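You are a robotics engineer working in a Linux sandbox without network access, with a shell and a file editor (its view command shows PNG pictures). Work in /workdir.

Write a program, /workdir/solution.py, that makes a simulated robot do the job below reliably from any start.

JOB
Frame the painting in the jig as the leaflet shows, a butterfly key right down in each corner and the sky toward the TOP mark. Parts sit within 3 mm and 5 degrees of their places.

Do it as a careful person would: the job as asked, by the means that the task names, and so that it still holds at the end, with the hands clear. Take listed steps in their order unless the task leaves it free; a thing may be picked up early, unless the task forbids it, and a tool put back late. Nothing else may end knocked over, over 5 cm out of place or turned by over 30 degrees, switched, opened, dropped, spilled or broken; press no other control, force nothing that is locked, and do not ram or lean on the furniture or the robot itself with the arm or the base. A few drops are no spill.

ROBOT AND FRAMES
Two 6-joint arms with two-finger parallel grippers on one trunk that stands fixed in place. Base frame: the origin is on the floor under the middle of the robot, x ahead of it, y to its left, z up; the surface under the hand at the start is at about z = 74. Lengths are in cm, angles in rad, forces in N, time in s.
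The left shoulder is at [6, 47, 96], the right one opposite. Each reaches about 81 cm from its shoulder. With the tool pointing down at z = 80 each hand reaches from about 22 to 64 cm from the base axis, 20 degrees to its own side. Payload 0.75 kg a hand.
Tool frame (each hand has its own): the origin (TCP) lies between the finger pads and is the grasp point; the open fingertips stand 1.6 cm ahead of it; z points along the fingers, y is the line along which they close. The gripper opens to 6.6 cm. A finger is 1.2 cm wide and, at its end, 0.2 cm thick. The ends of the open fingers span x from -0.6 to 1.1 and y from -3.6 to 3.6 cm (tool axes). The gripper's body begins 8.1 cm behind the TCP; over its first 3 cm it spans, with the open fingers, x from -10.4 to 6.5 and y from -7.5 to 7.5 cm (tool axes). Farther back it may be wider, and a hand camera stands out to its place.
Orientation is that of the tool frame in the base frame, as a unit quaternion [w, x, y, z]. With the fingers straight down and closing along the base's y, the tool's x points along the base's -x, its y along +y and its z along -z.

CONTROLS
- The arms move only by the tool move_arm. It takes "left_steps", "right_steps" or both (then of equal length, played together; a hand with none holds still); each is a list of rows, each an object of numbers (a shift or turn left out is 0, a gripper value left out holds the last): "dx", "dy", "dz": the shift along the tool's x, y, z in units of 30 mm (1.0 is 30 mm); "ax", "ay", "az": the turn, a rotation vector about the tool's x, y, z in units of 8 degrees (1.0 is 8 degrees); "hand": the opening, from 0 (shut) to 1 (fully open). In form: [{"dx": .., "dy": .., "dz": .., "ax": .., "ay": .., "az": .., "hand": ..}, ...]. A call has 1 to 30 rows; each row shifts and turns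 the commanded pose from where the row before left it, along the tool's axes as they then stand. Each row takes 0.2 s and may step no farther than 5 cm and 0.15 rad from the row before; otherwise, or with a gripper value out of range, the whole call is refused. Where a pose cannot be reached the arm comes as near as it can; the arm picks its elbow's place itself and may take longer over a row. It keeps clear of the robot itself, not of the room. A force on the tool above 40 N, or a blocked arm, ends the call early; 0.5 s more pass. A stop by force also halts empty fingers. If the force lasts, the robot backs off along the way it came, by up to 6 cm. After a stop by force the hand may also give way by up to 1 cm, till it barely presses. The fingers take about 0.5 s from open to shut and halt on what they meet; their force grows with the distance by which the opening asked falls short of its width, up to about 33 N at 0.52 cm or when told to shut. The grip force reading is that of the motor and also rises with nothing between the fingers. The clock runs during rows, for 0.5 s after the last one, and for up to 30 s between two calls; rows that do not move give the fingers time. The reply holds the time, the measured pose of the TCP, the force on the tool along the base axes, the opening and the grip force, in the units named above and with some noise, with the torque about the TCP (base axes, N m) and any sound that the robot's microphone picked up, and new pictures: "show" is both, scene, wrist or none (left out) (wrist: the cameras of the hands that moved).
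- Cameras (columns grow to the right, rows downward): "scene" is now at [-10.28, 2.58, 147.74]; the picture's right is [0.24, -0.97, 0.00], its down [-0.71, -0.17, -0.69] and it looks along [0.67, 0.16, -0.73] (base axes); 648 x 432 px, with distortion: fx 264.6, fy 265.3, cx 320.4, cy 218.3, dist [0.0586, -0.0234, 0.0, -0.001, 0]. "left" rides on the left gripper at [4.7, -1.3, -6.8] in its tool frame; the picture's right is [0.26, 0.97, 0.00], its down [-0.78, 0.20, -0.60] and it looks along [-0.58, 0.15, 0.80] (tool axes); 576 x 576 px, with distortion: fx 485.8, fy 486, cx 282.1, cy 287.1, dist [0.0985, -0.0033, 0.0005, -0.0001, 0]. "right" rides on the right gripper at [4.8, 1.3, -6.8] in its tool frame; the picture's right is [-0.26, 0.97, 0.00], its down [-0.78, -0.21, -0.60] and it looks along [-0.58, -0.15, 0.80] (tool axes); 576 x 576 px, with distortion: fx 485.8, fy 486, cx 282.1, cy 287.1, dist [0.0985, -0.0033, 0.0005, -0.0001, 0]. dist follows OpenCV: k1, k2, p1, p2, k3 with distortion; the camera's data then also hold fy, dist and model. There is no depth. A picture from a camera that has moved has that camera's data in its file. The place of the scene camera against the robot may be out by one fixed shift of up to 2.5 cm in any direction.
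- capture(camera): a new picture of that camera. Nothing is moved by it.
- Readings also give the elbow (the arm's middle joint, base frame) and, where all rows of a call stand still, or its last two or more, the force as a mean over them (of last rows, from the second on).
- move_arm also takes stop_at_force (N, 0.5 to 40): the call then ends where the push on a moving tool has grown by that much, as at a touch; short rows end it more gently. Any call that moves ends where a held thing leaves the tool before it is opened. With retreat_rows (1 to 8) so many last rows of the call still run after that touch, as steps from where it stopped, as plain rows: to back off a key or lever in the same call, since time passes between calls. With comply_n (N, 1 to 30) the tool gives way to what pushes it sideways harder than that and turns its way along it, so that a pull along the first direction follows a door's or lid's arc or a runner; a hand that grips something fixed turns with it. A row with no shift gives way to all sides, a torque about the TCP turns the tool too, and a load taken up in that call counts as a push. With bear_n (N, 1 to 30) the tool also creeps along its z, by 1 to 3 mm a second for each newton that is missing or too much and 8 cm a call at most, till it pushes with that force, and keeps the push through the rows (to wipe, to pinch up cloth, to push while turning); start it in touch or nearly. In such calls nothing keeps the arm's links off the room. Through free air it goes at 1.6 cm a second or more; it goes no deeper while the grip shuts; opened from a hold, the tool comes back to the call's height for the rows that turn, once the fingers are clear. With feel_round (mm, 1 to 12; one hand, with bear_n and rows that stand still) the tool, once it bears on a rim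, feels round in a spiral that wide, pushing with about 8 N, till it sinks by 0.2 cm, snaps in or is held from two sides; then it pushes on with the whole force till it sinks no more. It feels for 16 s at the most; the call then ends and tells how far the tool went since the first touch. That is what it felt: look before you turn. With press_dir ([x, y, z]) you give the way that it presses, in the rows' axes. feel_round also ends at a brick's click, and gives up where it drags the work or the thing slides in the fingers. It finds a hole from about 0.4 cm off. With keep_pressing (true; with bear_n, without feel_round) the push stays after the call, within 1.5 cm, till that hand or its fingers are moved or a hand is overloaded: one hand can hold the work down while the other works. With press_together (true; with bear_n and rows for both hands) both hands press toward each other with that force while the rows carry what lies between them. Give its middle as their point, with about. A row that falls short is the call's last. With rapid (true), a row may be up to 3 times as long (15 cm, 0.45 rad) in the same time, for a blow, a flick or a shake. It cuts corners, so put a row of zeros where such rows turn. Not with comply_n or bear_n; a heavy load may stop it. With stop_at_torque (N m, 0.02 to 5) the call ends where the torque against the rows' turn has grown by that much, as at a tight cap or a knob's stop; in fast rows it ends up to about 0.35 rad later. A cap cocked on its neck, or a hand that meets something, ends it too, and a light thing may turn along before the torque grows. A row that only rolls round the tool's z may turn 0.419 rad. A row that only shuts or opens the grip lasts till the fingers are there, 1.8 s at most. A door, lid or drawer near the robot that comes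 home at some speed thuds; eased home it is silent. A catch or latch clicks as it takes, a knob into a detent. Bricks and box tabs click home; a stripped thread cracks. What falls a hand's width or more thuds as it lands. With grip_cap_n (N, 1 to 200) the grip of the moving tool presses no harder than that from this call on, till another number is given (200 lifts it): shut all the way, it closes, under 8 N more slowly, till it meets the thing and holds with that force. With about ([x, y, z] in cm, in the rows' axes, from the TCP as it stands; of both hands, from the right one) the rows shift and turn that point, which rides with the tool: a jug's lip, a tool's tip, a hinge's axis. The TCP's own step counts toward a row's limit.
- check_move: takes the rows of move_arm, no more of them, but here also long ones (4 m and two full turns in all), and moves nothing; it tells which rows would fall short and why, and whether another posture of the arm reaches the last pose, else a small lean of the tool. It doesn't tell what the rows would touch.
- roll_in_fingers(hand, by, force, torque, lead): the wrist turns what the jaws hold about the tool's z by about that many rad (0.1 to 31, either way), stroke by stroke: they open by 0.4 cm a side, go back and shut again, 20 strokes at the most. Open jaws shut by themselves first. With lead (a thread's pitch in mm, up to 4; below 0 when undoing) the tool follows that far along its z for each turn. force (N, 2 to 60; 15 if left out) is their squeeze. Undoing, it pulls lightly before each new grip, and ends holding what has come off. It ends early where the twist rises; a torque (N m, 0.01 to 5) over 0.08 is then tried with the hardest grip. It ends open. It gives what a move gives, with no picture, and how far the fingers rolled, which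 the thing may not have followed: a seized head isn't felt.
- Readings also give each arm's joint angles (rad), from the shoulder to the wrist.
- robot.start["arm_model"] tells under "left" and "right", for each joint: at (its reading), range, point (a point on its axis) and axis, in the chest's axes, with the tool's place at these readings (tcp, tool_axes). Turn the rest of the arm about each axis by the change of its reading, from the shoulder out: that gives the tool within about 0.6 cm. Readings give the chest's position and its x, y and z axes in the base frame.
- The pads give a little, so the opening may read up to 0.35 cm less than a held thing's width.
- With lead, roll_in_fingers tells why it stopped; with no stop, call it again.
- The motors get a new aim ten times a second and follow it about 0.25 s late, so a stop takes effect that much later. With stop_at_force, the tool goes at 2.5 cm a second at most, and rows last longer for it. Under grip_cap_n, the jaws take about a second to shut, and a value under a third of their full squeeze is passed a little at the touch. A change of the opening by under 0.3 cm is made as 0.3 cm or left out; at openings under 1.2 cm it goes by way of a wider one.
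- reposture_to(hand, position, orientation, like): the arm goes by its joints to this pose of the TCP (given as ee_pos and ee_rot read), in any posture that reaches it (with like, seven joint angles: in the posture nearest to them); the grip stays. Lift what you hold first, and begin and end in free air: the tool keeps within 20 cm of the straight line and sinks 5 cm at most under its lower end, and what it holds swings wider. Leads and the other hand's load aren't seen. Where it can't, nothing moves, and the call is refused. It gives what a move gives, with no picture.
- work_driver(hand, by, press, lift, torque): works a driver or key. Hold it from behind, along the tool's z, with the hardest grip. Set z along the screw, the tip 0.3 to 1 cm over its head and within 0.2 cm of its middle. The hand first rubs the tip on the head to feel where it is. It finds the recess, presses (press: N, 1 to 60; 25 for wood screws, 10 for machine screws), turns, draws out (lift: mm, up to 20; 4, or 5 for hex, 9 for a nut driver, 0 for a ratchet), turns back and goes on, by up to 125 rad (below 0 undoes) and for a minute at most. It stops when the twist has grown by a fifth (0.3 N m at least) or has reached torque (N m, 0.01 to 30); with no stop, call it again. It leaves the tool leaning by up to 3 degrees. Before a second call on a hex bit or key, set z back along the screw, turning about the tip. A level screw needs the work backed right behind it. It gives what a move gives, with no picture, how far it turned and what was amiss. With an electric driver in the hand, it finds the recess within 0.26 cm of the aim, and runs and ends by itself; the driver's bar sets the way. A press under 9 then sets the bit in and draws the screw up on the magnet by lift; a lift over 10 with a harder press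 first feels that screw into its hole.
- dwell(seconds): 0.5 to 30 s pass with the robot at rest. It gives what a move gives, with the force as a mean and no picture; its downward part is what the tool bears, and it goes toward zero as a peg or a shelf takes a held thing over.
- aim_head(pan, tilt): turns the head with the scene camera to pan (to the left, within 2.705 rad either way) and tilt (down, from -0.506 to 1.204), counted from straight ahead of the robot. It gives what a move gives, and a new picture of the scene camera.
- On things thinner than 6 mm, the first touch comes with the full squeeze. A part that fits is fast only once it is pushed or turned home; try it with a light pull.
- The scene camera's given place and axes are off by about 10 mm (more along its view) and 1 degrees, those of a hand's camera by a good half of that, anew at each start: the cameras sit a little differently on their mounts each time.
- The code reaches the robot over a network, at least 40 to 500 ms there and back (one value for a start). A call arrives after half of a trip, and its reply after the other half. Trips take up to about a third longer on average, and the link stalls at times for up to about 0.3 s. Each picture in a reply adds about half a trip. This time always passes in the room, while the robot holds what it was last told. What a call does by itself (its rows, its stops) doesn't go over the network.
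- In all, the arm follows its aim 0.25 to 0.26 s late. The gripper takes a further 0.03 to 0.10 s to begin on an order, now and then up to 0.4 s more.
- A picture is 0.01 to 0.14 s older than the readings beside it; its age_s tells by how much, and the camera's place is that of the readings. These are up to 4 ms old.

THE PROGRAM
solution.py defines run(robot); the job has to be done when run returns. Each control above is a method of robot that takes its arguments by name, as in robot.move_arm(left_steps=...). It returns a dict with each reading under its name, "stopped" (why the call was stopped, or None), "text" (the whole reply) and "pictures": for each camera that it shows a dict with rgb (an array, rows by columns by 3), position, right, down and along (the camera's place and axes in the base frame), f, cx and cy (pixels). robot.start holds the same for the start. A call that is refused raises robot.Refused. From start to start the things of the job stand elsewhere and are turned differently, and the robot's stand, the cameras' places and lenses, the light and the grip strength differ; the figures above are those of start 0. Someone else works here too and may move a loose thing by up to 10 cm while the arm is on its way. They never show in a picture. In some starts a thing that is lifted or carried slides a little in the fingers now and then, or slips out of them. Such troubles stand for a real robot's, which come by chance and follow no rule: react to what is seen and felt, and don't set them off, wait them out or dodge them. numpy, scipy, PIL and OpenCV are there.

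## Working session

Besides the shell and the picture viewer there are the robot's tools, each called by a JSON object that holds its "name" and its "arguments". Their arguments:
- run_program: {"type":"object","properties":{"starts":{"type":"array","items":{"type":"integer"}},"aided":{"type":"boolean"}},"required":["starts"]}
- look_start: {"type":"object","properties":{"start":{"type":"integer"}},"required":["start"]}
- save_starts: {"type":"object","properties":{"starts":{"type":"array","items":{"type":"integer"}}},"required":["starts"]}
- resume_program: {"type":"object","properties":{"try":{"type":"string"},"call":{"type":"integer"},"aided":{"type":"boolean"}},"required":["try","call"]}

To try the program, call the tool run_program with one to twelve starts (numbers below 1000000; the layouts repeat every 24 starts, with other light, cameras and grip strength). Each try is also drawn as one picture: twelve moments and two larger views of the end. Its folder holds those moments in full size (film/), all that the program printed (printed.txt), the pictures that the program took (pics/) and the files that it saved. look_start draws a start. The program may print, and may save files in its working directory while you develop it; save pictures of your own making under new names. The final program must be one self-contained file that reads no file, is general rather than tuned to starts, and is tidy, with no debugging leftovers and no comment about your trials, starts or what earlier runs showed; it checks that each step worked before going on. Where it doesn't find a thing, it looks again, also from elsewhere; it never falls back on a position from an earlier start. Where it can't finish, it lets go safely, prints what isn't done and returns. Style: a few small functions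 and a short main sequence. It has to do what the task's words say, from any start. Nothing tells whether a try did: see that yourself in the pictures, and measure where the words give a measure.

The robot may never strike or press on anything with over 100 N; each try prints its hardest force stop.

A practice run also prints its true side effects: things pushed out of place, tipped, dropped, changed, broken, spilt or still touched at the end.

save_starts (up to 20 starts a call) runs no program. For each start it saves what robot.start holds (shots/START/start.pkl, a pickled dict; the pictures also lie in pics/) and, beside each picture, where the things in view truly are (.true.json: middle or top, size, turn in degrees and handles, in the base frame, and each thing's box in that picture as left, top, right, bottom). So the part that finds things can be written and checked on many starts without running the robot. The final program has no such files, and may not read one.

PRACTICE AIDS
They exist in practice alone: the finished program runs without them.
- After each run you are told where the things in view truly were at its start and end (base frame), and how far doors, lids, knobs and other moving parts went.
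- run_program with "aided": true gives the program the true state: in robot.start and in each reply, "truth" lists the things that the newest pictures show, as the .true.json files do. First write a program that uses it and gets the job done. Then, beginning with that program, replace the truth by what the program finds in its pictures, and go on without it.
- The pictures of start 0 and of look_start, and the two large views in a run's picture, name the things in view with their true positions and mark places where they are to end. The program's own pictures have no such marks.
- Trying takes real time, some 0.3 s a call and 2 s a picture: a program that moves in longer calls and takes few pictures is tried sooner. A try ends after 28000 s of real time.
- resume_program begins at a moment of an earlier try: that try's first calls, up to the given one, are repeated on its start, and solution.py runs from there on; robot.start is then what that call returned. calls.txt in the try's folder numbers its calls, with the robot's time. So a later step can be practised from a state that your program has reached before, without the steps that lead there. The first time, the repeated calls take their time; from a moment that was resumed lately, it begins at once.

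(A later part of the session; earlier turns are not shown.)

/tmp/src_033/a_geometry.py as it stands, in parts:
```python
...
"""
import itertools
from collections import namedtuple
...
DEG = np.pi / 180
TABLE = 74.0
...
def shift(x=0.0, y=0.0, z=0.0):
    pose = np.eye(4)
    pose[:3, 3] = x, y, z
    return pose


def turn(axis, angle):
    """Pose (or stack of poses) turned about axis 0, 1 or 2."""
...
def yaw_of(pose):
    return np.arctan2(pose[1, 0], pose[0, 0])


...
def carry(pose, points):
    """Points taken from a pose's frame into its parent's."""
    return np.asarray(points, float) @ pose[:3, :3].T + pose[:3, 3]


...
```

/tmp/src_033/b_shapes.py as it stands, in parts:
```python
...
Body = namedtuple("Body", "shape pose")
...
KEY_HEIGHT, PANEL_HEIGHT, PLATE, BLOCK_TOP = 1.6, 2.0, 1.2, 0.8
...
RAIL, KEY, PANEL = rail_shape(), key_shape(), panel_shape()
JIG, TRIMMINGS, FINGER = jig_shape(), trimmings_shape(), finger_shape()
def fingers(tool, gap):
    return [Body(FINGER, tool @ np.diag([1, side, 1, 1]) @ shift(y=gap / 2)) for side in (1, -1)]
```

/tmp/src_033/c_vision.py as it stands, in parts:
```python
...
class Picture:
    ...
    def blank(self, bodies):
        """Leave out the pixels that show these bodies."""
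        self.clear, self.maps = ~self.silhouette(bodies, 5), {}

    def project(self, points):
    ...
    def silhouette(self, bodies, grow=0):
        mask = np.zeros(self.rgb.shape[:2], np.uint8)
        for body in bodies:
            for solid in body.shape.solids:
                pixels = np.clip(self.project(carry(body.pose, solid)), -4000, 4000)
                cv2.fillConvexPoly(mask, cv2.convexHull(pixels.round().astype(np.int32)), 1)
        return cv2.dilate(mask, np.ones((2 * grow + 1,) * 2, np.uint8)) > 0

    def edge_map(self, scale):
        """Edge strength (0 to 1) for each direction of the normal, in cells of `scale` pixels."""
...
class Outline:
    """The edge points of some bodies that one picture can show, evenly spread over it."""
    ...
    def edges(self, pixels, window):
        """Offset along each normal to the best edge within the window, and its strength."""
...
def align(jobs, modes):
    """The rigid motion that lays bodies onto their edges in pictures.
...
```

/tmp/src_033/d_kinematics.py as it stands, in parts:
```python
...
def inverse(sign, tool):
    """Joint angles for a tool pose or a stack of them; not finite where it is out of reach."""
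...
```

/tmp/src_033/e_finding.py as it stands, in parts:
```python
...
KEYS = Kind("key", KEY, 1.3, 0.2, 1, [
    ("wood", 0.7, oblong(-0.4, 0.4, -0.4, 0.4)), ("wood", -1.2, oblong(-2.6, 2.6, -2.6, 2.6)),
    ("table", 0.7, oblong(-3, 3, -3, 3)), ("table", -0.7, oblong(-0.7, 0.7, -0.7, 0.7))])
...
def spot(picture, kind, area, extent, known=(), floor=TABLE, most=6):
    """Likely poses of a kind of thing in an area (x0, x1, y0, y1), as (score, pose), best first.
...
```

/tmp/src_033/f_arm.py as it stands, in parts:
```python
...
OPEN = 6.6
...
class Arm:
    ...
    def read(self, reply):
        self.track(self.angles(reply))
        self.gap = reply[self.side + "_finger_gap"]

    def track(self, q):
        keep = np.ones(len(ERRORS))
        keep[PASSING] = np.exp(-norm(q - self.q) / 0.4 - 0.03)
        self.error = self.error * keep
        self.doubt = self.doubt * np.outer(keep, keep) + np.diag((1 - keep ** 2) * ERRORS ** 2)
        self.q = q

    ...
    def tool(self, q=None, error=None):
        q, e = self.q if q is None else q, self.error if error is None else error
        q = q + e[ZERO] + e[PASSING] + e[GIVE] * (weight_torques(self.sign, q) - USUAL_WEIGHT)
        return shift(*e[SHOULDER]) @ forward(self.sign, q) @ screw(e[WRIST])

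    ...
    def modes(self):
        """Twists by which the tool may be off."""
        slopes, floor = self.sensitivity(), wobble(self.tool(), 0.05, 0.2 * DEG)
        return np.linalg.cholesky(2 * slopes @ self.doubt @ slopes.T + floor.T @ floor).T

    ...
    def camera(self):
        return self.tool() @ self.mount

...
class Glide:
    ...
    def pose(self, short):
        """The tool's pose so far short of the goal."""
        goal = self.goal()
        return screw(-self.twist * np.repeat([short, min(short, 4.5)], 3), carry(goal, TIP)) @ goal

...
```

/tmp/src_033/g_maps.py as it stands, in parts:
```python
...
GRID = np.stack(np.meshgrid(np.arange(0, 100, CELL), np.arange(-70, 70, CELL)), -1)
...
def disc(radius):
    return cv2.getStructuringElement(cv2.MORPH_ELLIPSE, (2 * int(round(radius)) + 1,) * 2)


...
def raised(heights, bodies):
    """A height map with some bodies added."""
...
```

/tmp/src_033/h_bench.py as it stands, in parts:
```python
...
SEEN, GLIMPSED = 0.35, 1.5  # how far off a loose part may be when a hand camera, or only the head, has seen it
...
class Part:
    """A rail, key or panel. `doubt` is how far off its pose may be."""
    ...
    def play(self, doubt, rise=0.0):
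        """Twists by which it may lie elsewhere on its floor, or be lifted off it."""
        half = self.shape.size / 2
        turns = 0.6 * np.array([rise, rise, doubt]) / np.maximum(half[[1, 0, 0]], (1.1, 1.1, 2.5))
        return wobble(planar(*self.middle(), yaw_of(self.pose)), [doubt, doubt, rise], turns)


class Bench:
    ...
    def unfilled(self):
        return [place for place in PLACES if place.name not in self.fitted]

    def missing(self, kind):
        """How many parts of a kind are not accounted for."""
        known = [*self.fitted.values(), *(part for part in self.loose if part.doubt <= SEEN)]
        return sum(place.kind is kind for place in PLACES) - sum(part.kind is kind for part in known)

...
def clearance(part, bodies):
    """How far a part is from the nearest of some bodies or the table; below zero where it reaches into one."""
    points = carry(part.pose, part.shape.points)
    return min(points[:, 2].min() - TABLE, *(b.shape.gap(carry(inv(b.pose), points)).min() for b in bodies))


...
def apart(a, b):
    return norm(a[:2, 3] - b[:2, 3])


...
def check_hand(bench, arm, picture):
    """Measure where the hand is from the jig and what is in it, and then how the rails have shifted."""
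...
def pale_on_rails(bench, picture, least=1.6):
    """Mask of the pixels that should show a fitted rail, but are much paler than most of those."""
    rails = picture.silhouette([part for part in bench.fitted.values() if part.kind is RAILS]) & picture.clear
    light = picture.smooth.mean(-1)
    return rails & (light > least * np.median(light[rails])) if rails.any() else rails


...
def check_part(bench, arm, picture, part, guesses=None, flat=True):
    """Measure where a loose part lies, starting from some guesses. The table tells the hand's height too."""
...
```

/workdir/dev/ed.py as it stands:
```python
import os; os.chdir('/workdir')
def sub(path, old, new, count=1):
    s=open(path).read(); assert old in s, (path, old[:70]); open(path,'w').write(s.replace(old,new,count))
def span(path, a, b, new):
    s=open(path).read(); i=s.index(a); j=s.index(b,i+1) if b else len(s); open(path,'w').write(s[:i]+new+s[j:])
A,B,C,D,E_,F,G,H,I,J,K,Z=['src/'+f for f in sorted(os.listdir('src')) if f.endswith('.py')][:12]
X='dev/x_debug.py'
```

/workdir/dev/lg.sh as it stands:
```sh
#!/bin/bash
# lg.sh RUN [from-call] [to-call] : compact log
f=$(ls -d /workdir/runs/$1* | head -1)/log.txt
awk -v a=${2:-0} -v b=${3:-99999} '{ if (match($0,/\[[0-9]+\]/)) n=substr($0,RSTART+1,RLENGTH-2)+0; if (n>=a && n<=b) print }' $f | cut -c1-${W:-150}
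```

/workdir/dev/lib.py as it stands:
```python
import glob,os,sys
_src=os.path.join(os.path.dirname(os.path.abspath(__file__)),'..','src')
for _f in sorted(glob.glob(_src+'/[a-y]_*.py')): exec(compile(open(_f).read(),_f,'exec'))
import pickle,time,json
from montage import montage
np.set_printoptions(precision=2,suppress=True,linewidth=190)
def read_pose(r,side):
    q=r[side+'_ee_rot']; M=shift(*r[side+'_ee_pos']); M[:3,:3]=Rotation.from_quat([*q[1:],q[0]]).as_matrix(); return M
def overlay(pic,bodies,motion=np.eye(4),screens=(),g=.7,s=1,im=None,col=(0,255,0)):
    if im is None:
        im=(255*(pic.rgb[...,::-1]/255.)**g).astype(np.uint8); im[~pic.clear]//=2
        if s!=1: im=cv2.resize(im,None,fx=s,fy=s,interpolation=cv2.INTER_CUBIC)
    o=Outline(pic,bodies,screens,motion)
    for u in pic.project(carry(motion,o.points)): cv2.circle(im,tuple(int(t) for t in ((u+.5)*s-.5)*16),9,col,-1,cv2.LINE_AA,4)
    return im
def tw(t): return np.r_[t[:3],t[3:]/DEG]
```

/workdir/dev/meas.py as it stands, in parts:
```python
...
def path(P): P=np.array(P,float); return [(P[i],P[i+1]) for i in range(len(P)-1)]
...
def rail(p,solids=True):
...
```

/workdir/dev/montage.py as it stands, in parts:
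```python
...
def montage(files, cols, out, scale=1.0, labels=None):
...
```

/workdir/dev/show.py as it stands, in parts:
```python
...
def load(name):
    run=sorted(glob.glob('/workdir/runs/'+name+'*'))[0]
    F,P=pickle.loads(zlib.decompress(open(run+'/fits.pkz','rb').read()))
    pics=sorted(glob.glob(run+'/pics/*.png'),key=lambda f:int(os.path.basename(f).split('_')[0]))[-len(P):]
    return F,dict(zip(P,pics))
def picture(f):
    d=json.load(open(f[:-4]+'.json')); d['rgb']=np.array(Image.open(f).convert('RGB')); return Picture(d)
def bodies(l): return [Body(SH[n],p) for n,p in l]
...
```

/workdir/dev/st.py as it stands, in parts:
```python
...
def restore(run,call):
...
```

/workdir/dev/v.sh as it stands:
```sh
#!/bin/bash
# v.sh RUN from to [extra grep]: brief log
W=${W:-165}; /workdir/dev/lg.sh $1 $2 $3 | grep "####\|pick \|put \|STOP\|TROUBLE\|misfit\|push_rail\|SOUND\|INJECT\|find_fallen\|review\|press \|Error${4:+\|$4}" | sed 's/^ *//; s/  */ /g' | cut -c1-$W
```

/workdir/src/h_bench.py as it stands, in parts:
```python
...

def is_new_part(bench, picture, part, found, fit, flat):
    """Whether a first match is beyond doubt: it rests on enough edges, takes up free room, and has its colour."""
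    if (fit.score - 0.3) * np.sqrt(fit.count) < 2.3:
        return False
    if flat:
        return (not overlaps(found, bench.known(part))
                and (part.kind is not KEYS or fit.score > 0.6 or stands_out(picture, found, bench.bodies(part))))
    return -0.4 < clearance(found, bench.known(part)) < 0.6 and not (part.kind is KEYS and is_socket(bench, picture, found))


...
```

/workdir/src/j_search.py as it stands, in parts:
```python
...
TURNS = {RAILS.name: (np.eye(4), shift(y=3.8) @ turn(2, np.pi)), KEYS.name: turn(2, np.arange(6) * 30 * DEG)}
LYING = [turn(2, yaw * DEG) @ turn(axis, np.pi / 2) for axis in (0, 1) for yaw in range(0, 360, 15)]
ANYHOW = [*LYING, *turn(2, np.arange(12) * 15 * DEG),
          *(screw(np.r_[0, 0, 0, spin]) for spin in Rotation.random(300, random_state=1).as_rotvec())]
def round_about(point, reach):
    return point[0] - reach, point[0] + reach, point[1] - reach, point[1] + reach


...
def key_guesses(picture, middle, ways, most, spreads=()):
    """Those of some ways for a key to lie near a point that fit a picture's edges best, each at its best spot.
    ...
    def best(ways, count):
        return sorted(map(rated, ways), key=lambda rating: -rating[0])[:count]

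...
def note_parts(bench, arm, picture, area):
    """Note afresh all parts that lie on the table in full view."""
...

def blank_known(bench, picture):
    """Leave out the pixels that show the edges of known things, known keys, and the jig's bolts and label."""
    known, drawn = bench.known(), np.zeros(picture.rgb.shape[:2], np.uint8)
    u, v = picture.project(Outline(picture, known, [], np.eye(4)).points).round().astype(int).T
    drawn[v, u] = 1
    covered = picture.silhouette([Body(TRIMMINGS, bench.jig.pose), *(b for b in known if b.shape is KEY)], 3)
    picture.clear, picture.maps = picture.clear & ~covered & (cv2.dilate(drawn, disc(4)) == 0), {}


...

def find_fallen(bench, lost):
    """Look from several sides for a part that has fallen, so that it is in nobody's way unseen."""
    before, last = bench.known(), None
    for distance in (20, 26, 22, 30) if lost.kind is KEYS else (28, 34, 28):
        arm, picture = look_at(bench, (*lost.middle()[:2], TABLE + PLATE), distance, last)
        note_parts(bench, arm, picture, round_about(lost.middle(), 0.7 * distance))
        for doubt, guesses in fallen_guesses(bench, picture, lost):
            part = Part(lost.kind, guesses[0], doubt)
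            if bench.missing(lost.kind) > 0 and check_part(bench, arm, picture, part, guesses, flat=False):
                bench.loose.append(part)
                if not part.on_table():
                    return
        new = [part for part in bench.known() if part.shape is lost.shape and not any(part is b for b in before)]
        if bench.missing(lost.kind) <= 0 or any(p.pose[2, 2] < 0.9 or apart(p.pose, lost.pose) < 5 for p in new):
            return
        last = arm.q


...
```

```bash
cd /workdir/dev; cat > t_one.py <<'E'
from st import *
from show import load, picture
run,c0=sys.argv[1],int(sys.argv[2]); F,files=load(run); ims=[]
for c in map(int,sys.argv[3:]):
    b=restore(run,c0); lost=b.fallen[-1]; pic=picture(files[c]); arm=b.arms['right' in files[c]]
    arm.track(inverse(arm.sign,pic.pose@inv(arm.given_mount))); pic.pose=arm.camera(); pic.blank(fingers(arm.tool(),OPEN)); check_hand(b,arm,pic)
    goal=b.goal(b.unfilled()[0]); best=None
    for ax in (0,1):
      for ang in (-36,-24,-12,0,12,24,36):
        g=Part(KEYS,shift(z=1.0)@goal@turn(ax,ang*DEG),0.4)
        fit=align([(pic,[g],b.bodies())],np.r_[arm.modes(),g.play(0.4,0.15)])
        if best is None or fit.score>best[0].score: best=fit,g
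    fit,g=best; P=fit.motion@g.pose
    print(c,'s%.2f n%d'%(fit.score,fit.count),(carry(P,KEY.middle)-b.jig.pose[:3,3]*[1,1,0]).round(2),'y%.0f t%.0f'%(yaw_of(P)/DEG,np.arccos(P[2,2])/DEG))
    s=4; im=overlay(pic,[g],fit.motion,b.bodies(),g=.9,s=s); u,v=pic.project(carry(P,KEY.middle)).astype(int); ims.append(im[(v-55)*s:(v+55)*s,(u-55)*s:(u+55)*s])
montage(ims,4,'m.png',1.0)
E
python3 t_one.py 033_start111 381 383 386 388 390
```

```text
383 s0.68 n154 [-7.36  7.12 77.69] y-139 t36
386 s0.64 n102 [-7.37  7.11 77.61] y-139 t32
388 s0.69 n120 [-7.38  7.14 77.53] y-140 t38
390 s0.70 n95 [-7.38  7.11 77.51] y-139 t38
```

View /workdir/dev/m.png

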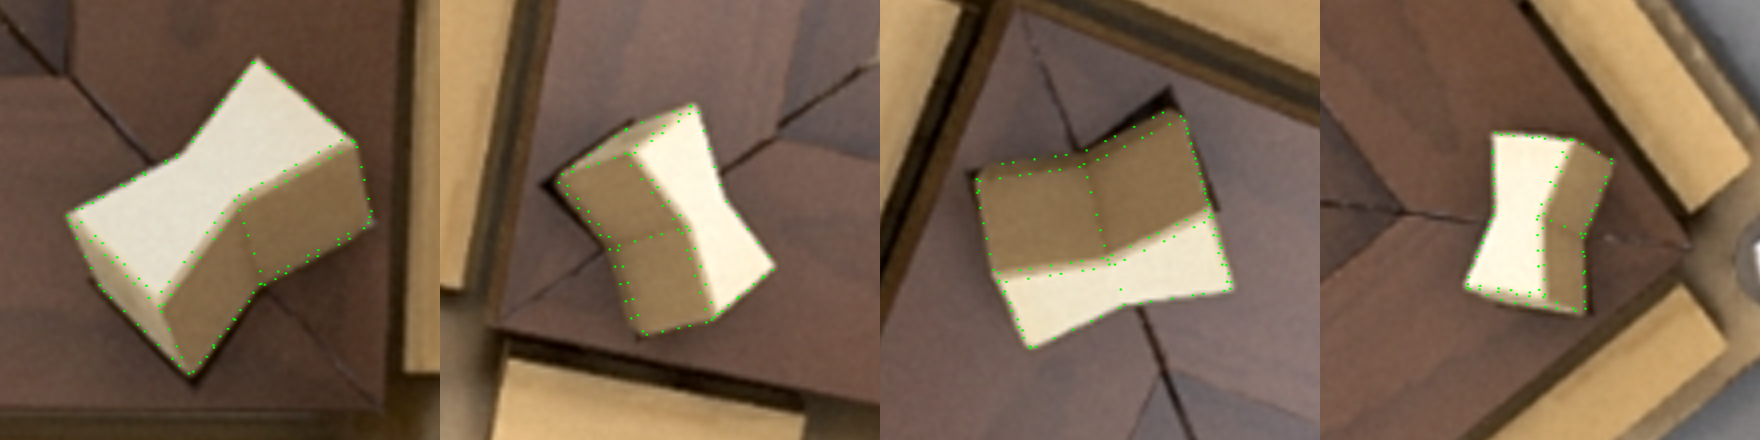

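```bash
cd /workdir; grep -c "find_fallen key" runs/0[23]*/log.txt | grep -v ":0" | tr '\n' ' '; echo; for r in $(grep -l "find_fallen key" runs/0{28,29,30,31,32,33}*/log.txt); do echo $r; grep -A400 "find_fallen key" $r | grep "find_fallen" | sed 's/^ *//' | cut -c1-220; done | head -90
```

```text
runs/031_start61/log.txt:1 runs/031_start62/log.txt:2 runs/031_start68/log.txt:1 runs/032_start73/log.txt:2 runs/032_start78/log.txt:3 runs/032_start82/log.txt:1 runs/032_start83/log.txt:1 runs/033_start111/log.txt:3 
runs/031_start61/log.txt
[228] find_fallen key [58.02 -8.59 81.69]
[234] =find_fallen ['(54.45 -16.41 74.00 y53.3 t0.0) mid [ 54.45 -16.41  74.8 ]', '(63.49 -19.37 74.00 y-23.5 t0.0) mid [ 63.49 -19.37  74.8 ]'] | truth [([54.5, -17.6, 74.8], -126.0, 0), ([57.9, -9.5, 77.7], 43.0, 7)]
runs/031_start62/log.txt
[213] find_fallen key [ 56.64 -10.5   77.96]
[217] =find_fallen ['(64.78 -15.63 74.00 y115.7 t0.0) mid [ 64.78 -15.63  74.8 ]'] | truth [([66.0, -14.8, 74.8], 116.0, 0), ([64.1, -20.9, 74.8], 80.0, 0), ([57.8, -9.4, 77.6], -135.0, 28)]
[676] find_fallen key [56.97  4.74 80.56]
[684] =find_fallen [] | truth [([57.6, 5.4, 77.5], -51.0, 45)]
runs/031_start68/log.txt
[247] find_fallen key [60.3  -9.79 80.49]
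[255] =find_fallen [] | truth [([57.9, -9.6, 76.6], 45.0, 0), ([68.5, -15.7, 74.8], -135.0, 0)]
runs/032_start73/log.txt
[268] find_fallen key [56.68 -8.78 78.15]
[270] =find_fallen ['(55.88 -9.35 78.14 y35.3 t93.3) mid [55.29 -9.89 78.09]'] | truth []
[400] find_fallen key [56.25  6.08 80.36]
[402] =find_fallen ['(47.34 0.82 76.17 y21.1 t91.1) mid [48.14  0.87 76.15]'] | truth []
runs/032_start78/log.txt
[276] find_fallen key [35.04  4.25 76.15]
[278] =find_fallen ['(35.81 4.18 74.65 y54.6 t90.0) mid [36.46  3.72 74.65]'] | truth []
[304] find_fallen key [35.37  8.03 76.2 ]
[306] =find_fallen ['(35.79 4.18 74.65 y54.7 t90.0) mid [36.45  3.72 74.65]', '(35.42 7.88 74.00 y28.8 t0.0) mid [35.42  7.88 74.8 ]'] | truth []
[467] find_fallen key [45.01  5.44 77.7 ]
[469] =find_fallen ['(45.19 5.48 76.83 y-135.4 t7.4) mid [45.2   5.37 77.62]'] | truth []
[506] find_fallen barn panel [52.53  1.16 78.33]
[508] =find_fallen ['(52.68 1.04 75.90 y-0.2 t1.8) mid [52.69  1.01 76.9 ]'] | truth []
runs/032_start82/log.txt
[379] find_fallen key [ 62.09 -21.93  76.06]
[382] =find_fallen ['(61.77 -21.57 74.00 y15.0 t0.0) mid [ 61.77 -21.57  74.8 ]'] | truth []
runs/032_start83/log.txt
[397] find_fallen key [38.75  8.1  81.07]
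[404] =find_fallen ['(37.64 7.55 75.80 y-89.2 t91.7) mid [36.84  7.54 75.78]'] | truth []
runs/033_start111/log.txt
[353] find_fallen key [33.89 10.98 77.94]
[359] =find_fallen ['(34.25 10.48 76.81 y-134.5 t5.6) mid [34.32 10.44 77.6 ]'] | truth []
[361] find_fallen key [34.32 10.44 77.6 ]
[365] =find_fallen ['(33.76 10.98 76.82 y-134.7 t1.8) mid [33.79 10.99 77.62]'] | truth []
[381] find_fallen key [33.85 10.91 76.6 ]
[390] =find_fallen [] | truth []
```

```bash
cd /workdir; cat > /tmp/e2.py <<'E'
import sys; sys.path.insert(0,'/workdir/dev')
from ed import *
span(J,'def blank_known','def find_fallen','''def unexplained(bench, picture):
    """Mask of the pixels that show neither edges of known things, nor known keys, nor the jig's bolts and label."""
    known, drawn = bench.known(), np.zeros(picture.rgb.shape[:2], np.uint8)
    u, v = picture.project(Outline(picture, known, [], np.eye(4)).points).round().astype(int).T
    drawn[v, u] = 1
    covered = picture.silhouette([Body(TRIMMINGS, bench.jig.pose), *(b for b in known if b.shape is KEY)], 3)
    return ~covered & (cv2.dilate(drawn, disc(3)) == 0)


def odd_spots(bench, picture, odd, near, most=9):
    """Points, just over whatever lies there, where a picture has most oddities."""
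    odd = cv2.GaussianBlur(odd.astype(np.float32), (0, 0), 14)
    floors = raised(np.full_like(bench.obstacles, TABLE), bench.known())
    points = np.dstack([GRID, floors + 0.7])[bench.extent & (bench.obstacles < TABLE + 0.5)]
    points = points[(np.abs(picture.project(points) - picture.size / 2) < picture.size / 2 - 20).all(1)]
    u, v = picture.project(points).round().astype(int).T
    merits = odd[v, u] / (1 + norm(points - near, axis=1) / 8)
    for _ in range(most * (len(points) > 0)):
        yield points[merits.argmax()]
        merits[norm(points - points[merits.argmax()], axis=1) < 1.8] = -1


def fallen_guesses(bench, picture, lost):
    """Sets of poses from which to match a part that has fallen: at an empty place, or anyhow and on anything."""
    kind = lost.kind
    for place in bench.unfilled():
        if place.kind is kind and set(bench.fitted) >= {rail.name for rail in place.rails}:
            if apart(bench.goal(place), lost.pose) < 6:
                yield 0.4, [bench.goal(place) @ way for way in RISEN + LEANING * (kind is KEYS)]
    if kind is KEYS:
        mask, rest = unexplained(bench, picture), copy.copy(picture)
        rest.maps = {1: picture.edge_map(1) * mask}
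        odd = rest.edge_map(1).max(0) ** 2 + 0.3 * (pale_on_rails(bench, picture) & mask)
        for middle in odd_spots(bench, picture, odd, lost.middle()):
            yield 0.8, key_guesses(rest, middle, ANYHOW, 4, (9, 4))
        return
    alike = [body for body in bench.known() if body.shape is kind.shape]
    for _, pose in spot(picture, kind, round_about(lost.middle(), 14), bench.extent, alike, TABLE + PLATE, 2):
        yield 1.0, [shift(z=rise) @ pose @ start for start in TURNS.get(kind.name, [np.eye(4)]) for rise in (0, 0.8, 1.8)]


''')
sub(J,'ANYHOW = [','''RISEN = [shift(z=rise) for rise in (0, 0.5, 1)]
LEANING = [shift(z=1) @ turn(axis, sense * angle * DEG) for sense in (1, -1)
           for axis, angle in ((0, 14), (0, 28), (0, 42), (1, 14), (1, 28))]
ANYHOW = [''')
sub(A,'import itertools','import copy\nimport itertools')
E
python3 /tmp/e2.py; head -30 src/a_geometry.py; cd dev; cat > t_fall.py <<'E'
"""t_fall.py RUN...: replay the fallen-key search on the saved pictures"""
from st import *
_S=[]
_n=is_new_part
def _w(b,pic,p,found,fit,flat):
    r=_n(b,pic,p,found,fit,flat)
    if not flat:
        o=Outline(pic,[found],b.bodies(),np.eye(4)); px=pic.project(o.points); m=unexplained(b,pic); u,v=px.round().astype(int).T
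        off,st=o.edges(px,1.5); good=st*np.exp(-off**2)
        print('      %s s%.2f n%d novel %.2f (%d) clear %.2f %s y%.0f t%.0f'%('ACC' if r else 'rej',fit.score,fit.count,(good*m[v,u]).mean(),(good*m[v,u]).sum(),clearance(found,b.known()),(found.middle()-b.jig.pose[:3,3]*[1,1,0]).round(1),yaw_of(found.pose)/DEG,np.arccos(found.pose[2,2].clip(-1,1))/DEG),flush=True)
    return r
check_part.__globals__['is_new_part']=_w
from show import load, picture
import re
for run in sys.argv[1:]:
    F,files=load(run); log=open('/workdir/runs/%s/log.txt'%run).read()
    for c0,c1,res in re.findall(r'\[(\d+)\] find_fallen key .*?\[(\d+)\] =find_fallen ([^\n]*)',log,re.S):
        print(run,c0,res.split('|')[1][:110])
        for c in [c for c in sorted(files) if int(c0)<c<=int(c1)]:
            b=restore(run,int(c0)); lost=b.fallen[-1]; pic=picture(files[c]); arm=b.arms['right' in files[c]]
            arm.track(inverse(arm.sign,pic.pose@inv(arm.given_mount))); pic.pose=arm.camera(); pic.blank(fingers(arm.tool(),OPEN)); t=time.time()
            check_hand(b,arm,pic); before=list(b.loose); note_parts(b,arm,pic,round_about(lost.middle(),14))
            print('   ',c,['table %s'%p.middle().round(1) for p in b.loose if p.kind is lost.kind and p not in before and p.doubt<=SEEN],flush=True)
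            if b.missing(lost.kind)>0:
              for n,(doubt,guesses) in enumerate(fallen_guesses(b,pic,lost)):
                p=Part(lost.kind,guesses[0],doubt)
                if check_part(b,arm,pic,p,guesses,flat=False) and p.pose[2,3]>TABLE+.9: b.loose.append(p)
E
export OMP_NUM_THREADS=1 OPENBLAS_NUM_THREADS=1; (python3 t_fall.py 033_start111 032_start83 032_start73 > /tmp/f1.txt 2>&1 &  python3 t_fall.py 031_start61 031_start62 031_start68 032_start78 > /tmp/f2.txt 2>&1; wait); cat /tmp/f1.txt /tmp/f2.txt
```

```text
"""Frame a two-panel painting in a jig: four mitred rails, four butterfly keys, two panels.

Lengths are in cm and angles in rad. A pose is a 4 x 4 matrix in the base frame.
"""
import copy
import itertools
from collections import namedtuple

import cv2
import numpy as np
from numpy.linalg import inv, norm
from scipy.spatial import ConvexHull
from scipy.spatial.transform import Rotation

DEG = np.pi / 180
TABLE = 74.0
RANDOM = np.random.default_rng(1)


# ---------------------------------------------------------------- poses

def shift(x=0.0, y=0.0, z=0.0):
    pose = np.eye(4)
    pose[:3, 3] = x, y, z
    return pose


def turn(axis, angle):
    """Pose (or stack of poses) turned about axis 0, 1 or 2."""
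    angle = np.asarray(angle, float)
033_start111 353  truth []
    355 []
      ACC s0.68 n138 novel 0.32 (44) clear 0.07 [-7.4  7.4 77.6] y-134 t52
      rej s0.68 n93 novel 0.00 (0) clear -0.09 [-9.9  5.6 76.8] y-89 t105
      rej s0.60 n68 novel 0.02 (1) clear -0.56 [-10.1  -5.1  76. ] y42 t105
      rej s0.63 n64 novel 0.01 (0) clear -0.57 [-10.1   5.8  75.9] y99 t106
      ACC s0.64 n77 novel 0.17 (12) clear 0.10 [-9.9  5.2 77.5] y-171 t104
      rej s0.66 n87 novel 0.00 (0) clear -0.06 [-9.9  7.2 76.8] y-90 t105
    359 []
      ACC s0.62 n100 novel 0.21 (20) clear 0.02 [-7.4  7.4 77.5] y-134 t52
      ACC s0.58 n81 novel 0.01 (0) clear -0.34 [-10.2   5.7  75.9] y89 t106
      rej s0.49 n96 novel 0.00 (0) clear 0.00 [-9.8  4.9 77.7] y101 t103
      ACC s0.59 n77 novel 0.00 (0) clear -0.34 [-10.    7.2  76.8] y-90 t103
      ACC s0.57 n71 novel 0.00 (0) clear -0.35 [-10.    5.7  76.7] y101 t103
033_start111 361  truth []
    363 []
      ACC s0.69 n136 novel 0.44 (59) clear 0.07 [-7.4  7.4 77.6] y-135 t53
      rej s0.56 n77 novel 0.10 (9) clear -0.60 [-10.1   7.2  75.7] y88 t85
      rej s0.59 n111 novel 0.00 (0) clear -0.10 [-9.8  7.3 76.7] y91 t92
      rej s0.59 n55 novel 0.00 (0) clear -0.34 [-9.8  7.9 76. ] y78 t92
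    365 []
      ACC s0.71 n103 novel 0.23 (23) clear 0.01 [-7.4  7.4 77.5] y-134 t47
      ACC s0.64 n84 novel 0.19 (15) clear -0.31 [-10.1   7.4  75.9] y-89 t92
      rej s0.56 n65 novel 0.00 (0) clear -0.23 [-9.9  7.4 76.6] y-89 t84
      ACC s0.60 n84 novel 0.00 (0) clear -0.34 [-10.    7.4  76.7] y-89 t77
      ACC s0.64 n49 novel 0.00 (0) clear -0.37 [-9.9  5.7 75.8] y-89 t93
      rej s0.48 n51 novel 0.37 (18) clear -0.59 [-10.7   1.   75.9] y70 t95
      rej s0.51 n76 novel 0.22 (17) clear -0.10 [-10.3  -0.7  75.8] y-89 t92
033_start111 381  truth []
    383 []
      ACC s0.68 n155 novel 0.42 (65) clear 0.06 [-7.4  7.1 77.7] y-139 t37
      ACC s0.64 n74 novel 0.01 (0) clear -0.26 [-9.9  7.3 76.6] y-90 t106
      rej s0.78 n46 novel 0.01 (0) clear -0.43 [-10.1   5.6  75.8] y91 t107
      ACC s0.61 n89 novel 0.12 (10) clear -0.01 [-9.7  5.4 77.6] y-145 t102
      ACC s0.65 n81 novel 0.00 (0) clear -0.29 [-9.8  7.8 76.9] y170 t73
      rej s0.51 n103 novel 0.02 (1) clear -0.13 [-9.6 10.1 76. ] y-178 t78
    386 []
      ACC s0.65 n103 novel 0.30 (31) clear 0.03 [-7.4  7.1 77.6] y-139 t32
      rej s0.63 n50 novel 0.00 (0) clear -0.41 [-9.8  7.2 75.9] y-90 t89
      ACC s0.59 n72 novel 0.00 (0) clear -0.09 [-9.8  7.4 76.5] y90 t88
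      rej s0.55 n49 novel 0.04 (2) clear -0.60 [-10.2   4.8  75.8] y69 t100
      rej s0.49 n85 novel 0.32 (26) clear -0.59 [-10.6   0.1  75.9] y97 t98
    388 []
      ACC s0.68 n121 novel 0.37 (44) clear -0.04 [-7.4  7.1 77.5] y-139 t38
      ACC s0.64 n85 novel 0.03 (3) clear -0.29 [-9.9  7.6 75.8] y-89 t94
      rej s0.57 n55 novel 0.07 (3) clear -0.46 [-10.    7.8  76. ] y-36 t83
      rej s0.61 n47 novel 0.09 (4) clear -0.59 [-10.3   1.9  74.8] y-90 t90
      ACC s0.61 n57 novel 0.00 (0) clear -0.38 [-9.8  7.9 76.7] y-45 t92
      rej s0.52 n56 novel 0.16 (9) clear -0.60 [-10.3   0.6  74.7] y-90 t90
      rej s0.56 n53 novel 0.16 (13) clear -0.40 [-10.   -6.   75.9] y91 t89
    390 []
      ACC s0.69 n95 novel 0.29 (28) clear 0.03 [-7.4  7.1 77.6] y-139 t37
      rej s0.54 n84 novel 0.35 (28) clear -0.52 [-10.4   1.4  75.9] y-97 t101
      ACC s0.59 n83 novel 0.38 (29) clear -0.17 [-10.4   1.2  76. ] y92 t100
      rej s0.53 n92 novel 0.26 (23) clear -0.20 [-10.4  -3.4  75.9] y-91 t100
      rej s0.55 n66 novel 0.25 (16) clear -0.58 [-10.4   3.2  75.9] y-100 t100
      rej s0.58 n54 novel 0.01 (0) clear -0.32 [-9.9  7.3 75.9] y-90 t84
      rej s0.58 n68 novel 0.23 (16) clear -0.50 [-10.4  -0.4  75.9] y-96 t100
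032_start83 397  truth []
    399 []
      rej s0.67 n122 novel 0.01 (0) clear -0.02 [-7.5  7.5 77.5] y-136 t9
      rej s0.64 n101 novel 0.10 (10) clear -0.27 [-7.5  7.7 76.6] y43 t21
      rej s0.54 n65 novel 0.01 (0) clear -0.60 [-10.1   7.9  75.7] y151 t71
      rej s0.53 n84 novel 0.03 (2) clear -0.31 [-9.9  7.4 75.8] y-91 t78
      rej s0.66 n112 novel 0.01 (0) clear -0.06 [-7.6  7.4 77.5] y45 t5
      rej s0.47 n133 novel 0.07 (9) clear -0.09 [-2.2  5.4 76.9] y-179 t87
      rej s0.52 n82 novel 0.00 (0) clear 0.14 [-9.9  7.5 77.8] y139 t101
    402 []
      rej s0.79 n96 novel 0.00 (0) clear 0.02 [-7.4  7.5 77.6] y-136 t5
      rej s0.49 n64 novel 0.50 (31) clear -0.59 [-23.6   8.8  74.7] y176 t90
      rej s0.48 n65 novel 0.47 (30) clear -0.12 [-23.7   9.1  74.7] y-90 t56
      rej s0.80 n98 novel 0.00 (0) clear 0.02 [-7.4  7.5 77.7] y-136 t6
      ACC s0.63 n59 novel 0.00 (0) clear -0.39 [-10.    7.8  76.7] y163 t104
    404 []
      rej s0.72 n108 novel 0.00 (0) clear -0.01 [-7.6  7.6 77.6] y-137 t11
      ACC s0.64 n77 novel 0.01 (1) clear -0.25 [-9.9  7.6 75.8] y91 t91
      rej s0.52 n103 novel 0.00 (0) clear -0.45 [-10.    7.5  76.6] y-89 t79
      rej s0.64 n110 novel 0.02 (1) clear -0.11 [-7.5  7.5 77. ] y43 t12
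      rej s0.56 n68 novel 0.00 (0) clear -0.57 [-9.8  8.1 75.9] y30 t75
      rej s0.52 n82 novel 0.53 (43) clear -0.46 [-23.7   6.4  74.7] y-81 t120
      rej s0.55 n47 novel 0.09 (4) clear -0.71 [-10.8  -6.9  74.6] y74 t139
032_start73 268  truth []
    270 []
      rej s0.56 n111 novel 0.03 (4) clear -0.03 [ 7.4 -7.7 77.1] y45 t4
      ACC s0.59 n86 novel 0.41 (37) clear 0.02 [ 6.2 -8.8 78.2] y35 t93
      rej s0.49 n88 novel 0.23 (20) clear -0.40 [ 5.4 -3.5 76. ] y90 t81
      rej s0.65 n95 novel 0.00 (0) clear -0.25 [ 7.4 -7.8 77.7] y44 t7
032_start73 400  truth []
    402 []
      rej s0.72 n130 novel 0.01 (0) clear -0.00 [ 7.6  7.5 77.6] y134 t8
      rej s0.65 n92 novel 0.23 (19) clear -0.36 [ 7.5  7.3 76.6] y137 t158
      ACC s0.68 n111 novel 0.64 (58) clear -0.12 [-0.9  2.1 76.2] y131 t90
      rej s0.55 n79 novel 0.02 (1) clear -0.40 [ 5.6 10.1 76.7] y160 t93
      rej s0.48 n86 novel 0.04 (3) clear -0.44 [-5.5 10.4 75.9] y-0 t109
      rej s0.71 n128 novel 0.01 (0) clear 0.00 [ 7.6  7.5 77.7] y-46 t8
031_start61 228  truth [([54.5, -17.6, 74.8], -126.0, 0), ([57.9, -9.5, 77.7], 43.0, 7)]
    230 []
      ACC s0.56 n136 novel 0.30 (40) clear -0.05 [ 7.6 -7.6 77.7] y42 t11
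      rej s0.50 n98 novel 0.28 (28) clear -0.28 [ 5.5 -3.1 76.6] y-91 t82
      rej s0.48 n101 novel 0.26 (26) clear -0.27 [ 5.5 -2.1 76.6] y-91 t82
    232 []
      ACC s0.59 n101 novel 0.22 (22) clear -0.05 [ 7.6 -7.6 77.7] y41 t9
      rej s0.48 n74 novel 0.43 (31) clear -0.42 [18.8 -8.2 74.6] y-90 t140
      rej s0.49 n72 novel 0.45 (30) clear -0.45 [18.3 -5.4 74.7] y-87 t138
      rej s0.49 n66 novel 0.47 (31) clear -0.39 [18.5 -2.4 74.7] y-91 t139
      rej s0.49 n65 novel 0.44 (28) clear -0.26 [18.6 -1.8 74.7] y-88 t47
    234 []
      ACC s0.56 n120 novel 0.26 (30) clear -0.09 [ 7.6 -7.6 77.6] y41 t13
      rej s0.52 n70 novel 0.52 (38) clear -0.70 [18.7 -0.8 74.7] y122 t66
      rej s0.52 n81 novel 0.49 (41) clear -0.74 [18.8  1.2 74.6] y124 t66
      rej s0.52 n85 novel 0.22 (22) clear -0.25 [ 5.5 -3.8 76.8] y90 t83
031_start62 213  truth [([66.0, -14.8, 74.8], 116.0, 0), ([64.1, -20.9, 74.8], 80.0, 0), ([57.8, -9.4, 77.6], -135.0, 28)]
    215 []
      ACC s0.68 n153 novel 0.46 (69) clear 0.02 [ 7.6 -7.4 77.7] y45 t28
      rej s0.51 n55 novel 0.50 (27) clear -0.37 [20.6 -4.4 74.8] y-99 t123
      rej s0.51 n48 novel 0.06 (2) clear -0.52 [ 5.4 -3.9 76. ] y97 t92
    217 ['table [ 64.8 -15.6  74.8]']
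      ACC s0.63 n116 novel 0.39 (43) clear -0.00 [ 7.6 -7.4 77.7] y45 t27
      rej s0.70 n88 novel 0.68 (52) clear -0.44 [ 14.  -19.1  74.6] y76 t20
      ACC s0.63 n58 novel 0.63 (36) clear 0.03 [ -5.8 -15.8  74.7] y-159 t88
      rej s0.64 n53 novel 0.50 (20) clear -0.44 [ -6.3 -16.   74.7] y22 t92
      rej s0.47 n54 novel 0.20 (11) clear -0.08 [ 5.4 -4.4 77.7] y110 t95
031_start62 676  truth [([57.6, 5.4, 77.5], -51.0, 45)]
    678 []
      ACC s0.69 n137 novel 0.33 (45) clear 0.05 [ 7.4  7.4 77.6] y129 t45
      rej s0.62 n50 novel 0.60 (30) clear -0.60 [14.5 -2.9 74.7] y118 t61
      rej s0.49 n80 novel 0.25 (18) clear -0.30 [ 5.6  3.7 76.7] y98 t81
      rej s0.60 n46 novel 0.01 (0) clear -0.60 [ 5.1  9.6 75.7] y-132 t103
      rej s0.48 n79 novel 0.04 (3) clear 0.13 [ 5.7  9.8 78. ] y172 t83
    681 []
      ACC s0.67 n99 novel 0.28 (28) clear 0.01 [ 7.4  7.4 77.5] y129 t46
      rej s0.50 n73 novel 0.48 (33) clear -0.39 [21.2 12.3 74.7] y1 t20
    684 []
      ACC s0.68 n119 novel 0.28 (32) clear 0.03 [ 7.4  7.4 77.5] y129 t46
      ACC s0.69 n102 novel 0.68 (69) clear 0.03 [14.8 -3.4 74.7] y-121 t90
      rej s0.71 n46 novel 0.64 (31) clear -0.64 [20.3 -1.1 74.7] y-147 t62
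      rej s0.48 n57 novel 0.47 (28) clear -0.73 [15.1 -3.6 74.7] y122 t108
      rej s0.51 n74 novel 0.23 (20) clear -0.27 [ 5.6  3.7 76.8] y-91 t81
031_start68 247  truth [([57.9, -9.6, 76.6], 45.0, 0), ([68.5, -15.7, 74.8], -135.0, 0)]
    249 []
      ACC s0.69 n112 novel 0.05 (6) clear -0.09 [ 7.7 -7.5 77.5] y43 t15
    251 []
      ACC s0.66 n61 novel 0.14 (8) clear -0.06 [ 7.7 -7.5 76.6] y45 t2
      rej s0.58 n60 novel 0.54 (31) clear -0.01 [25.6  0.3 75. ] y14 t151
      rej s0.49 n74 novel 0.47 (34) clear -0.53 [21.8 -7.1 74.7] y-79 t55
      rej s0.48 n74 novel 0.47 (38) clear -0.60 [21.7 -7.  74.7] y119 t64
      rej s0.54 n55 novel 0.51 (30) clear -0.23 [25.   0.9 75.1] y-87 t132
    253 []
      ACC s0.73 n114 novel 0.01 (0) clear -0.01 [ 7.7 -7.6 77.5] y44 t8
    255 []
      ACC s0.73 n66 novel 0.21 (13) clear -0.25 [ 7.5 -7.7 77.1] y45 t1
      rej s0.49 n69 novel 0.22 (14) clear -0.37 [ 5.  -2.3 76.7] y-80 t106
      rej s0.56 n55 novel 0.49 (26) clear -0.10 [24.3  0.2 75.2] y86 t131
      rej s0.60 n55 novel 0.52 (30) clear -0.40 [24.6  0.4 75. ] y151 t127
      ACC s0.67 n56 novel 0.67 (36) clear -0.14 [ 18.4 -18.7  74.7] y164 t2
032_start78 276  truth []
    278 ['table [36.5  3.7 74.7]']
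032_start78 304  truth []
    306 ['table [35.4  7.9 74.8]']
032_start78 467  truth []
    469 []
      ACC s0.72 n123 novel 0.15 (18) clear 0.00 [-7.5  7.3 77.6] y-136 t12
      rej s0.51 n62 novel 0.47 (30) clear -0.42 [-16.5  -1.1  74.7] y-177 t90
      ACC s0.64 n77 novel 0.02 (1) clear -0.34 [-10.    7.9  76.6] y136 t101
      ACC s0.59 n109 novel 0.00 (0) clear -0.07 [-9.9  5.7 76.7] y-90 t102
```

```bash
cd /workdir; for r in 033_start97 033_start113; do grep -n "cannot reach there" runs/$r/log.txt | cut -d: -f1 | while read n; do echo "== $r"; head -$n runs/$r/log.txt | grep -v "=align\|=spot" | tail -7 | sed 's/^ *//; s/  */ /g' | cut -c1-150; done; done; W=150 dev/v.sh 033_start97 100 656 | head -90
```

```text
== 033_start97
[339] =on l 0.0 off [-0.08 0.05 -0.05] [0.1 0.1 0.2] F[-3. 5. 2.]
[340] =fingers_to 0.00 -> 1.06
[341] =fingers_to 1.66 -> 1.66
[342] =fingers_to 0.00 -> 1.06
[343] put top left key (56.07 4.65 75.80 y-45.3 t0.0)
[345] =route l q[ 0.7 0.97 0.85 -0.04 0.84 -0.13] miss [ 6. -1. 12. -1. -0. 3.]
[346] TROUBLE the left hand cannot reach there
== 033_start97
[522] =to r 0.8 off [0.02 0.08 0.29] [ 0.1 -0.1 -0.1] F[1. 2. 1.]
[525] =to r 0.8 off [0.06 0.02 0.4 ] [ 0.3 -0. 0.3] F[-1. -1. 2.]
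[528] =to r 0.8 off [ 0.03 0.06 -0.05] [ 0.1 -0.2 0.1] F[1. 3. 3.]
[529] =line_up (41.01 4.51 77.12 y45.0 t0.4) truth []
[530] =fingers_to 1.58 -> 1.58
[531] =fingers_to 0.00 -> 0.96
[532] TROUBLE the right hand cannot reach there
== 033_start113
[867] =line_up (43.65 -3.99 77.38 y1.7 t0.6) truth []
[867] on l 2.0 off [-0.06 -0.02 0.16] [-0.7 0.8 0.3] F[-3. -1. 18.]
[868] =on l 0.0 off [ 0.29 -0.77 2.1 ] [-1.4 -0.8 -0.2] F[-7. 4. 30.]
[868] TROUBLE the rail does not go in
[868] #### fill right rail t=1594 real=1798
[869] put table (53.00 28.00 74.00 y180.0 t0.0)
[870] TROUBLE the left hand cannot reach there
== 033_start113
[1043] =route r q[0.94 0.83 1.12 0.23 0.96 2.46] miss [-5. 4. -4. -4. -1. 3.]
[1045] =to r 2.3 off [-0.15 -0.01 -0.05] [-0. 0.3 0.1] F[-1. -2. 1.]
[1047] =to r 1.1 off [0.08 0.16 0.42] [ 0.3 -0.1 0.2] F[ 1. -1. 3.]
[1050] =to r 1.1 off [0.13 0.06 0.09] [ 0.3 -0.4 -0.3] F[ 1. -1. 3.]
[1053] =to r 1.1 off [0.1 0.01 0.03] [-0.1 0. 0.1] F[3. 3. 8.]
[1056] =to r 1.1 off [ 0.04 -0.1 -0. ] [-0.2 0. -0.2] F[ 1. -0. 7.]
[1057] TROUBLE the right hand cannot reach there
== 033_start113
[1097] =route r q[0.95 0.86 1.02 0.12 1.14 2.52] miss [ 2. -4. -2. -0. 3. 1.]
[1100] =to r 2.3 off [ 0.17 -0.11 -0.09] [-0. 0. -0.1] F[1. 2. 0.]
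[1102] =to r 1.1 off [0.25 0.05 0.3 ] [ 0.1 -0.4 -0.3] F[2. 1. 2.]
[1104] =to r 1.1 off [-0.08 0.02 -0.06] [0. 0.2 0.2] F[ 2. -0. 2.]
[1107] =to r 1.1 off [-0.03 0.03 -0.11] [-0. -0.1 -0.1] F[2. 2. 2.]
[1110] =to r 1.1 off [ 0. -0.05 -0.16] [0.1 0.1 0. ] F[4. 5. 5.]
[1111] TROUBLE the right hand cannot reach there
[110] put left rail (48.52 6.18 75.20 y179.8 t0.0)
[134] =misfit [0.09 0.38] off (-0.01 0.03 0.21 y-0.0 t1.8) []
[134] press 14 [48.49 4.6 77.17]
[144] =misfit [0.14 0.35] off (0.08 0.01 0.17 y0.0 t2.2) []
[144] press 20 [48.4 4.61 77.12]
[154] =misfit [0.13 0.37] off (0.07 0.02 0.18 y0.0 t2.1) []
[154] #### fill left rail t=297 real=316
[154] =misfit [0.13 0.37] off (0.07 0.02 0.18 y0.0 t2.1) []
[154] pick left rail (48.46 6.16 75.38 y179.9 t2.1) tilt -18 x -0.3 w 3.0 h 1.3
[163] put left rail (48.52 6.18 75.20 y179.8 t0.0)
[185] =misfit [0.13 0. ] off (0.06 0.11 0.00 y0.0 t0.0) []
[185] #### fill right rail t=349 real=380
[185] pick left rail (58.41 20.27 74.00 y-119.1 t0.0) tilt -10 x -0.2 w 3.1 h 0.9
[198] put table (35.00 -2.00 74.00 y90.0 t0.0)
[210] pick right rail (34.90 -2.02 74.00 y89.8 t0.0) tilt -10 x 0.2 w 3.0 h 1.1
[219] put right rail (48.47 -11.92 75.20 y-0.2 t0.0)
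[233] =misfit [0.1 0. ] off (-0.08 0.04 0.00 y0.2 t0.0) []
[233] #### fill top right key t=456 real=499
[239] pick right key (41.38 -34.74 74.00 y105.4 t0.0) tilt 20 x 0.2 w 1.1 h 0.9
[255] put top right key (56.06 -10.60 75.80 y44.8 t0.0)
[284] press 18 [ 55.94 -10.51 77.6 ]
[296] =misfit [0.06 0. ] off (0.05 -0.03 0.00 y0.1 t0.0) []
[296] #### fill top left key t=588 real=649
[296] pick right key (51.41 -31.36 74.00 y44.7 t0.0) tilt -10 x -0.0 w 2.2 h 0.6
[313] put table (35.00 -10.00 74.00 y-90.0 t0.0)
[324] pick left key (35.12 -9.96 74.00 y-90.3 t0.0) tilt 28 x 0.3 w 1.1 h 1.0
[343] put top left key (56.07 4.65 75.80 y-45.3 t0.0)
[346] TROUBLE the left hand cannot reach there
[346] #### fill top left key t=695 real=756
[346] put table (51.00 12.00 74.00 y-105.0 t0.0)
[358] review_rails 
[360] =misfit [0.09 0.18] off (0.04 0.04 -0.04 y-0.2 t2.8) []
[361] =misfit [0.2 0. ] off (0.12 0.13 0.00 y-0.2 t0.0) []
[361] pick left key (51.08 11.92 74.00 y-105.2 t0.0) tilt 28 x 0.3 w 1.1 h 1.0
[377] put top left key (56.04 4.54 75.80 y-45.5 t0.0)
[396] press 18 [56.05 4.58 77.6 ]
[406] =misfit [0.05 0. ] off (-0.03 0.01 0.00 y1.0 t0.0) []
[406] #### fill bottom right key t=816 real=912
[406] pick right key (56.36 -22.59 74.00 y161.5 t0.0) tilt -10 x -0.0 w 2.2 h 0.8
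[423] put bottom right key (40.93 -10.38 75.80 y-45.0 t0.0)
[440] press 18 [ 40.83 -10.47 77.6 ]
[450] =misfit [0.03 0. ] off (0.02 0.01 0.00 y-0.4 t0.0) []
[450] #### fill bottom left key t=900 real=1011
[450] pick right key (65.11 -12.45 74.00 y8.9 t0.0) tilt -40 x 0.6 w 1.1 h 0.8 skew 12
[469] put table (53.00 -20.00 74.00 y90.0 t0.0)
[482] pick right key (53.26 -19.86 74.00 y89.4 t0.0) tilt 20 x 0.2 w 1.1 h 0.9
[497] put bottom left key (40.92 4.74 75.80 y44.9 t0.0)
[532] TROUBLE the right hand cannot reach there
[532] #### fill bottom left key t=1063 real=1211
[533] put table (43.00 -18.00 74.00 y-60.0 t0.0)
[544] review_rails 
[544] pick right key (42.99 -17.90 74.00 y-59.8 t0.0) tilt 20 x -0.2 w 1.1 h 0.9
[561] put bottom left key (40.95 4.61 75.80 y-135.0 t0.0)
[571] press 18 [40.95 4.58 77.6 ]
[583] =misfit [0.05 0. ] off (0.04 -0.01 0.00 y-0.2 t0.0) []
[583] #### fill barn panel t=1170 real=1323
[586] pick right barn panel (34.10 -34.69 74.00 y-80.9 t0.0) tilt -35 x 0.6 w 5.8 h 1.4
[594] put barn panel (48.55 0.13 76.00 y-0.4 t0.0)
[615] =misfit [0.06 0. ] off (0.01 -0.03 0.00 y0.2 t0.0) []
[615] #### fill spruce panel t=1235 real=1397
[617] pick right spruce panel (33.90 -19.95 74.00 y0.3 t0.0) tilt -10 x -1.3 w 5.8 h 1.6
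[627] put spruce panel (48.50 -5.87 76.00 y-0.5 t0.0)
[642] =misfit [0.33 0.84] off (0.32 0.03 0.61 y-0.1 t1.9) []
[642] press 14 [48.75 -5.83 78.61]
[656] #### end t=1310 real=1470
```

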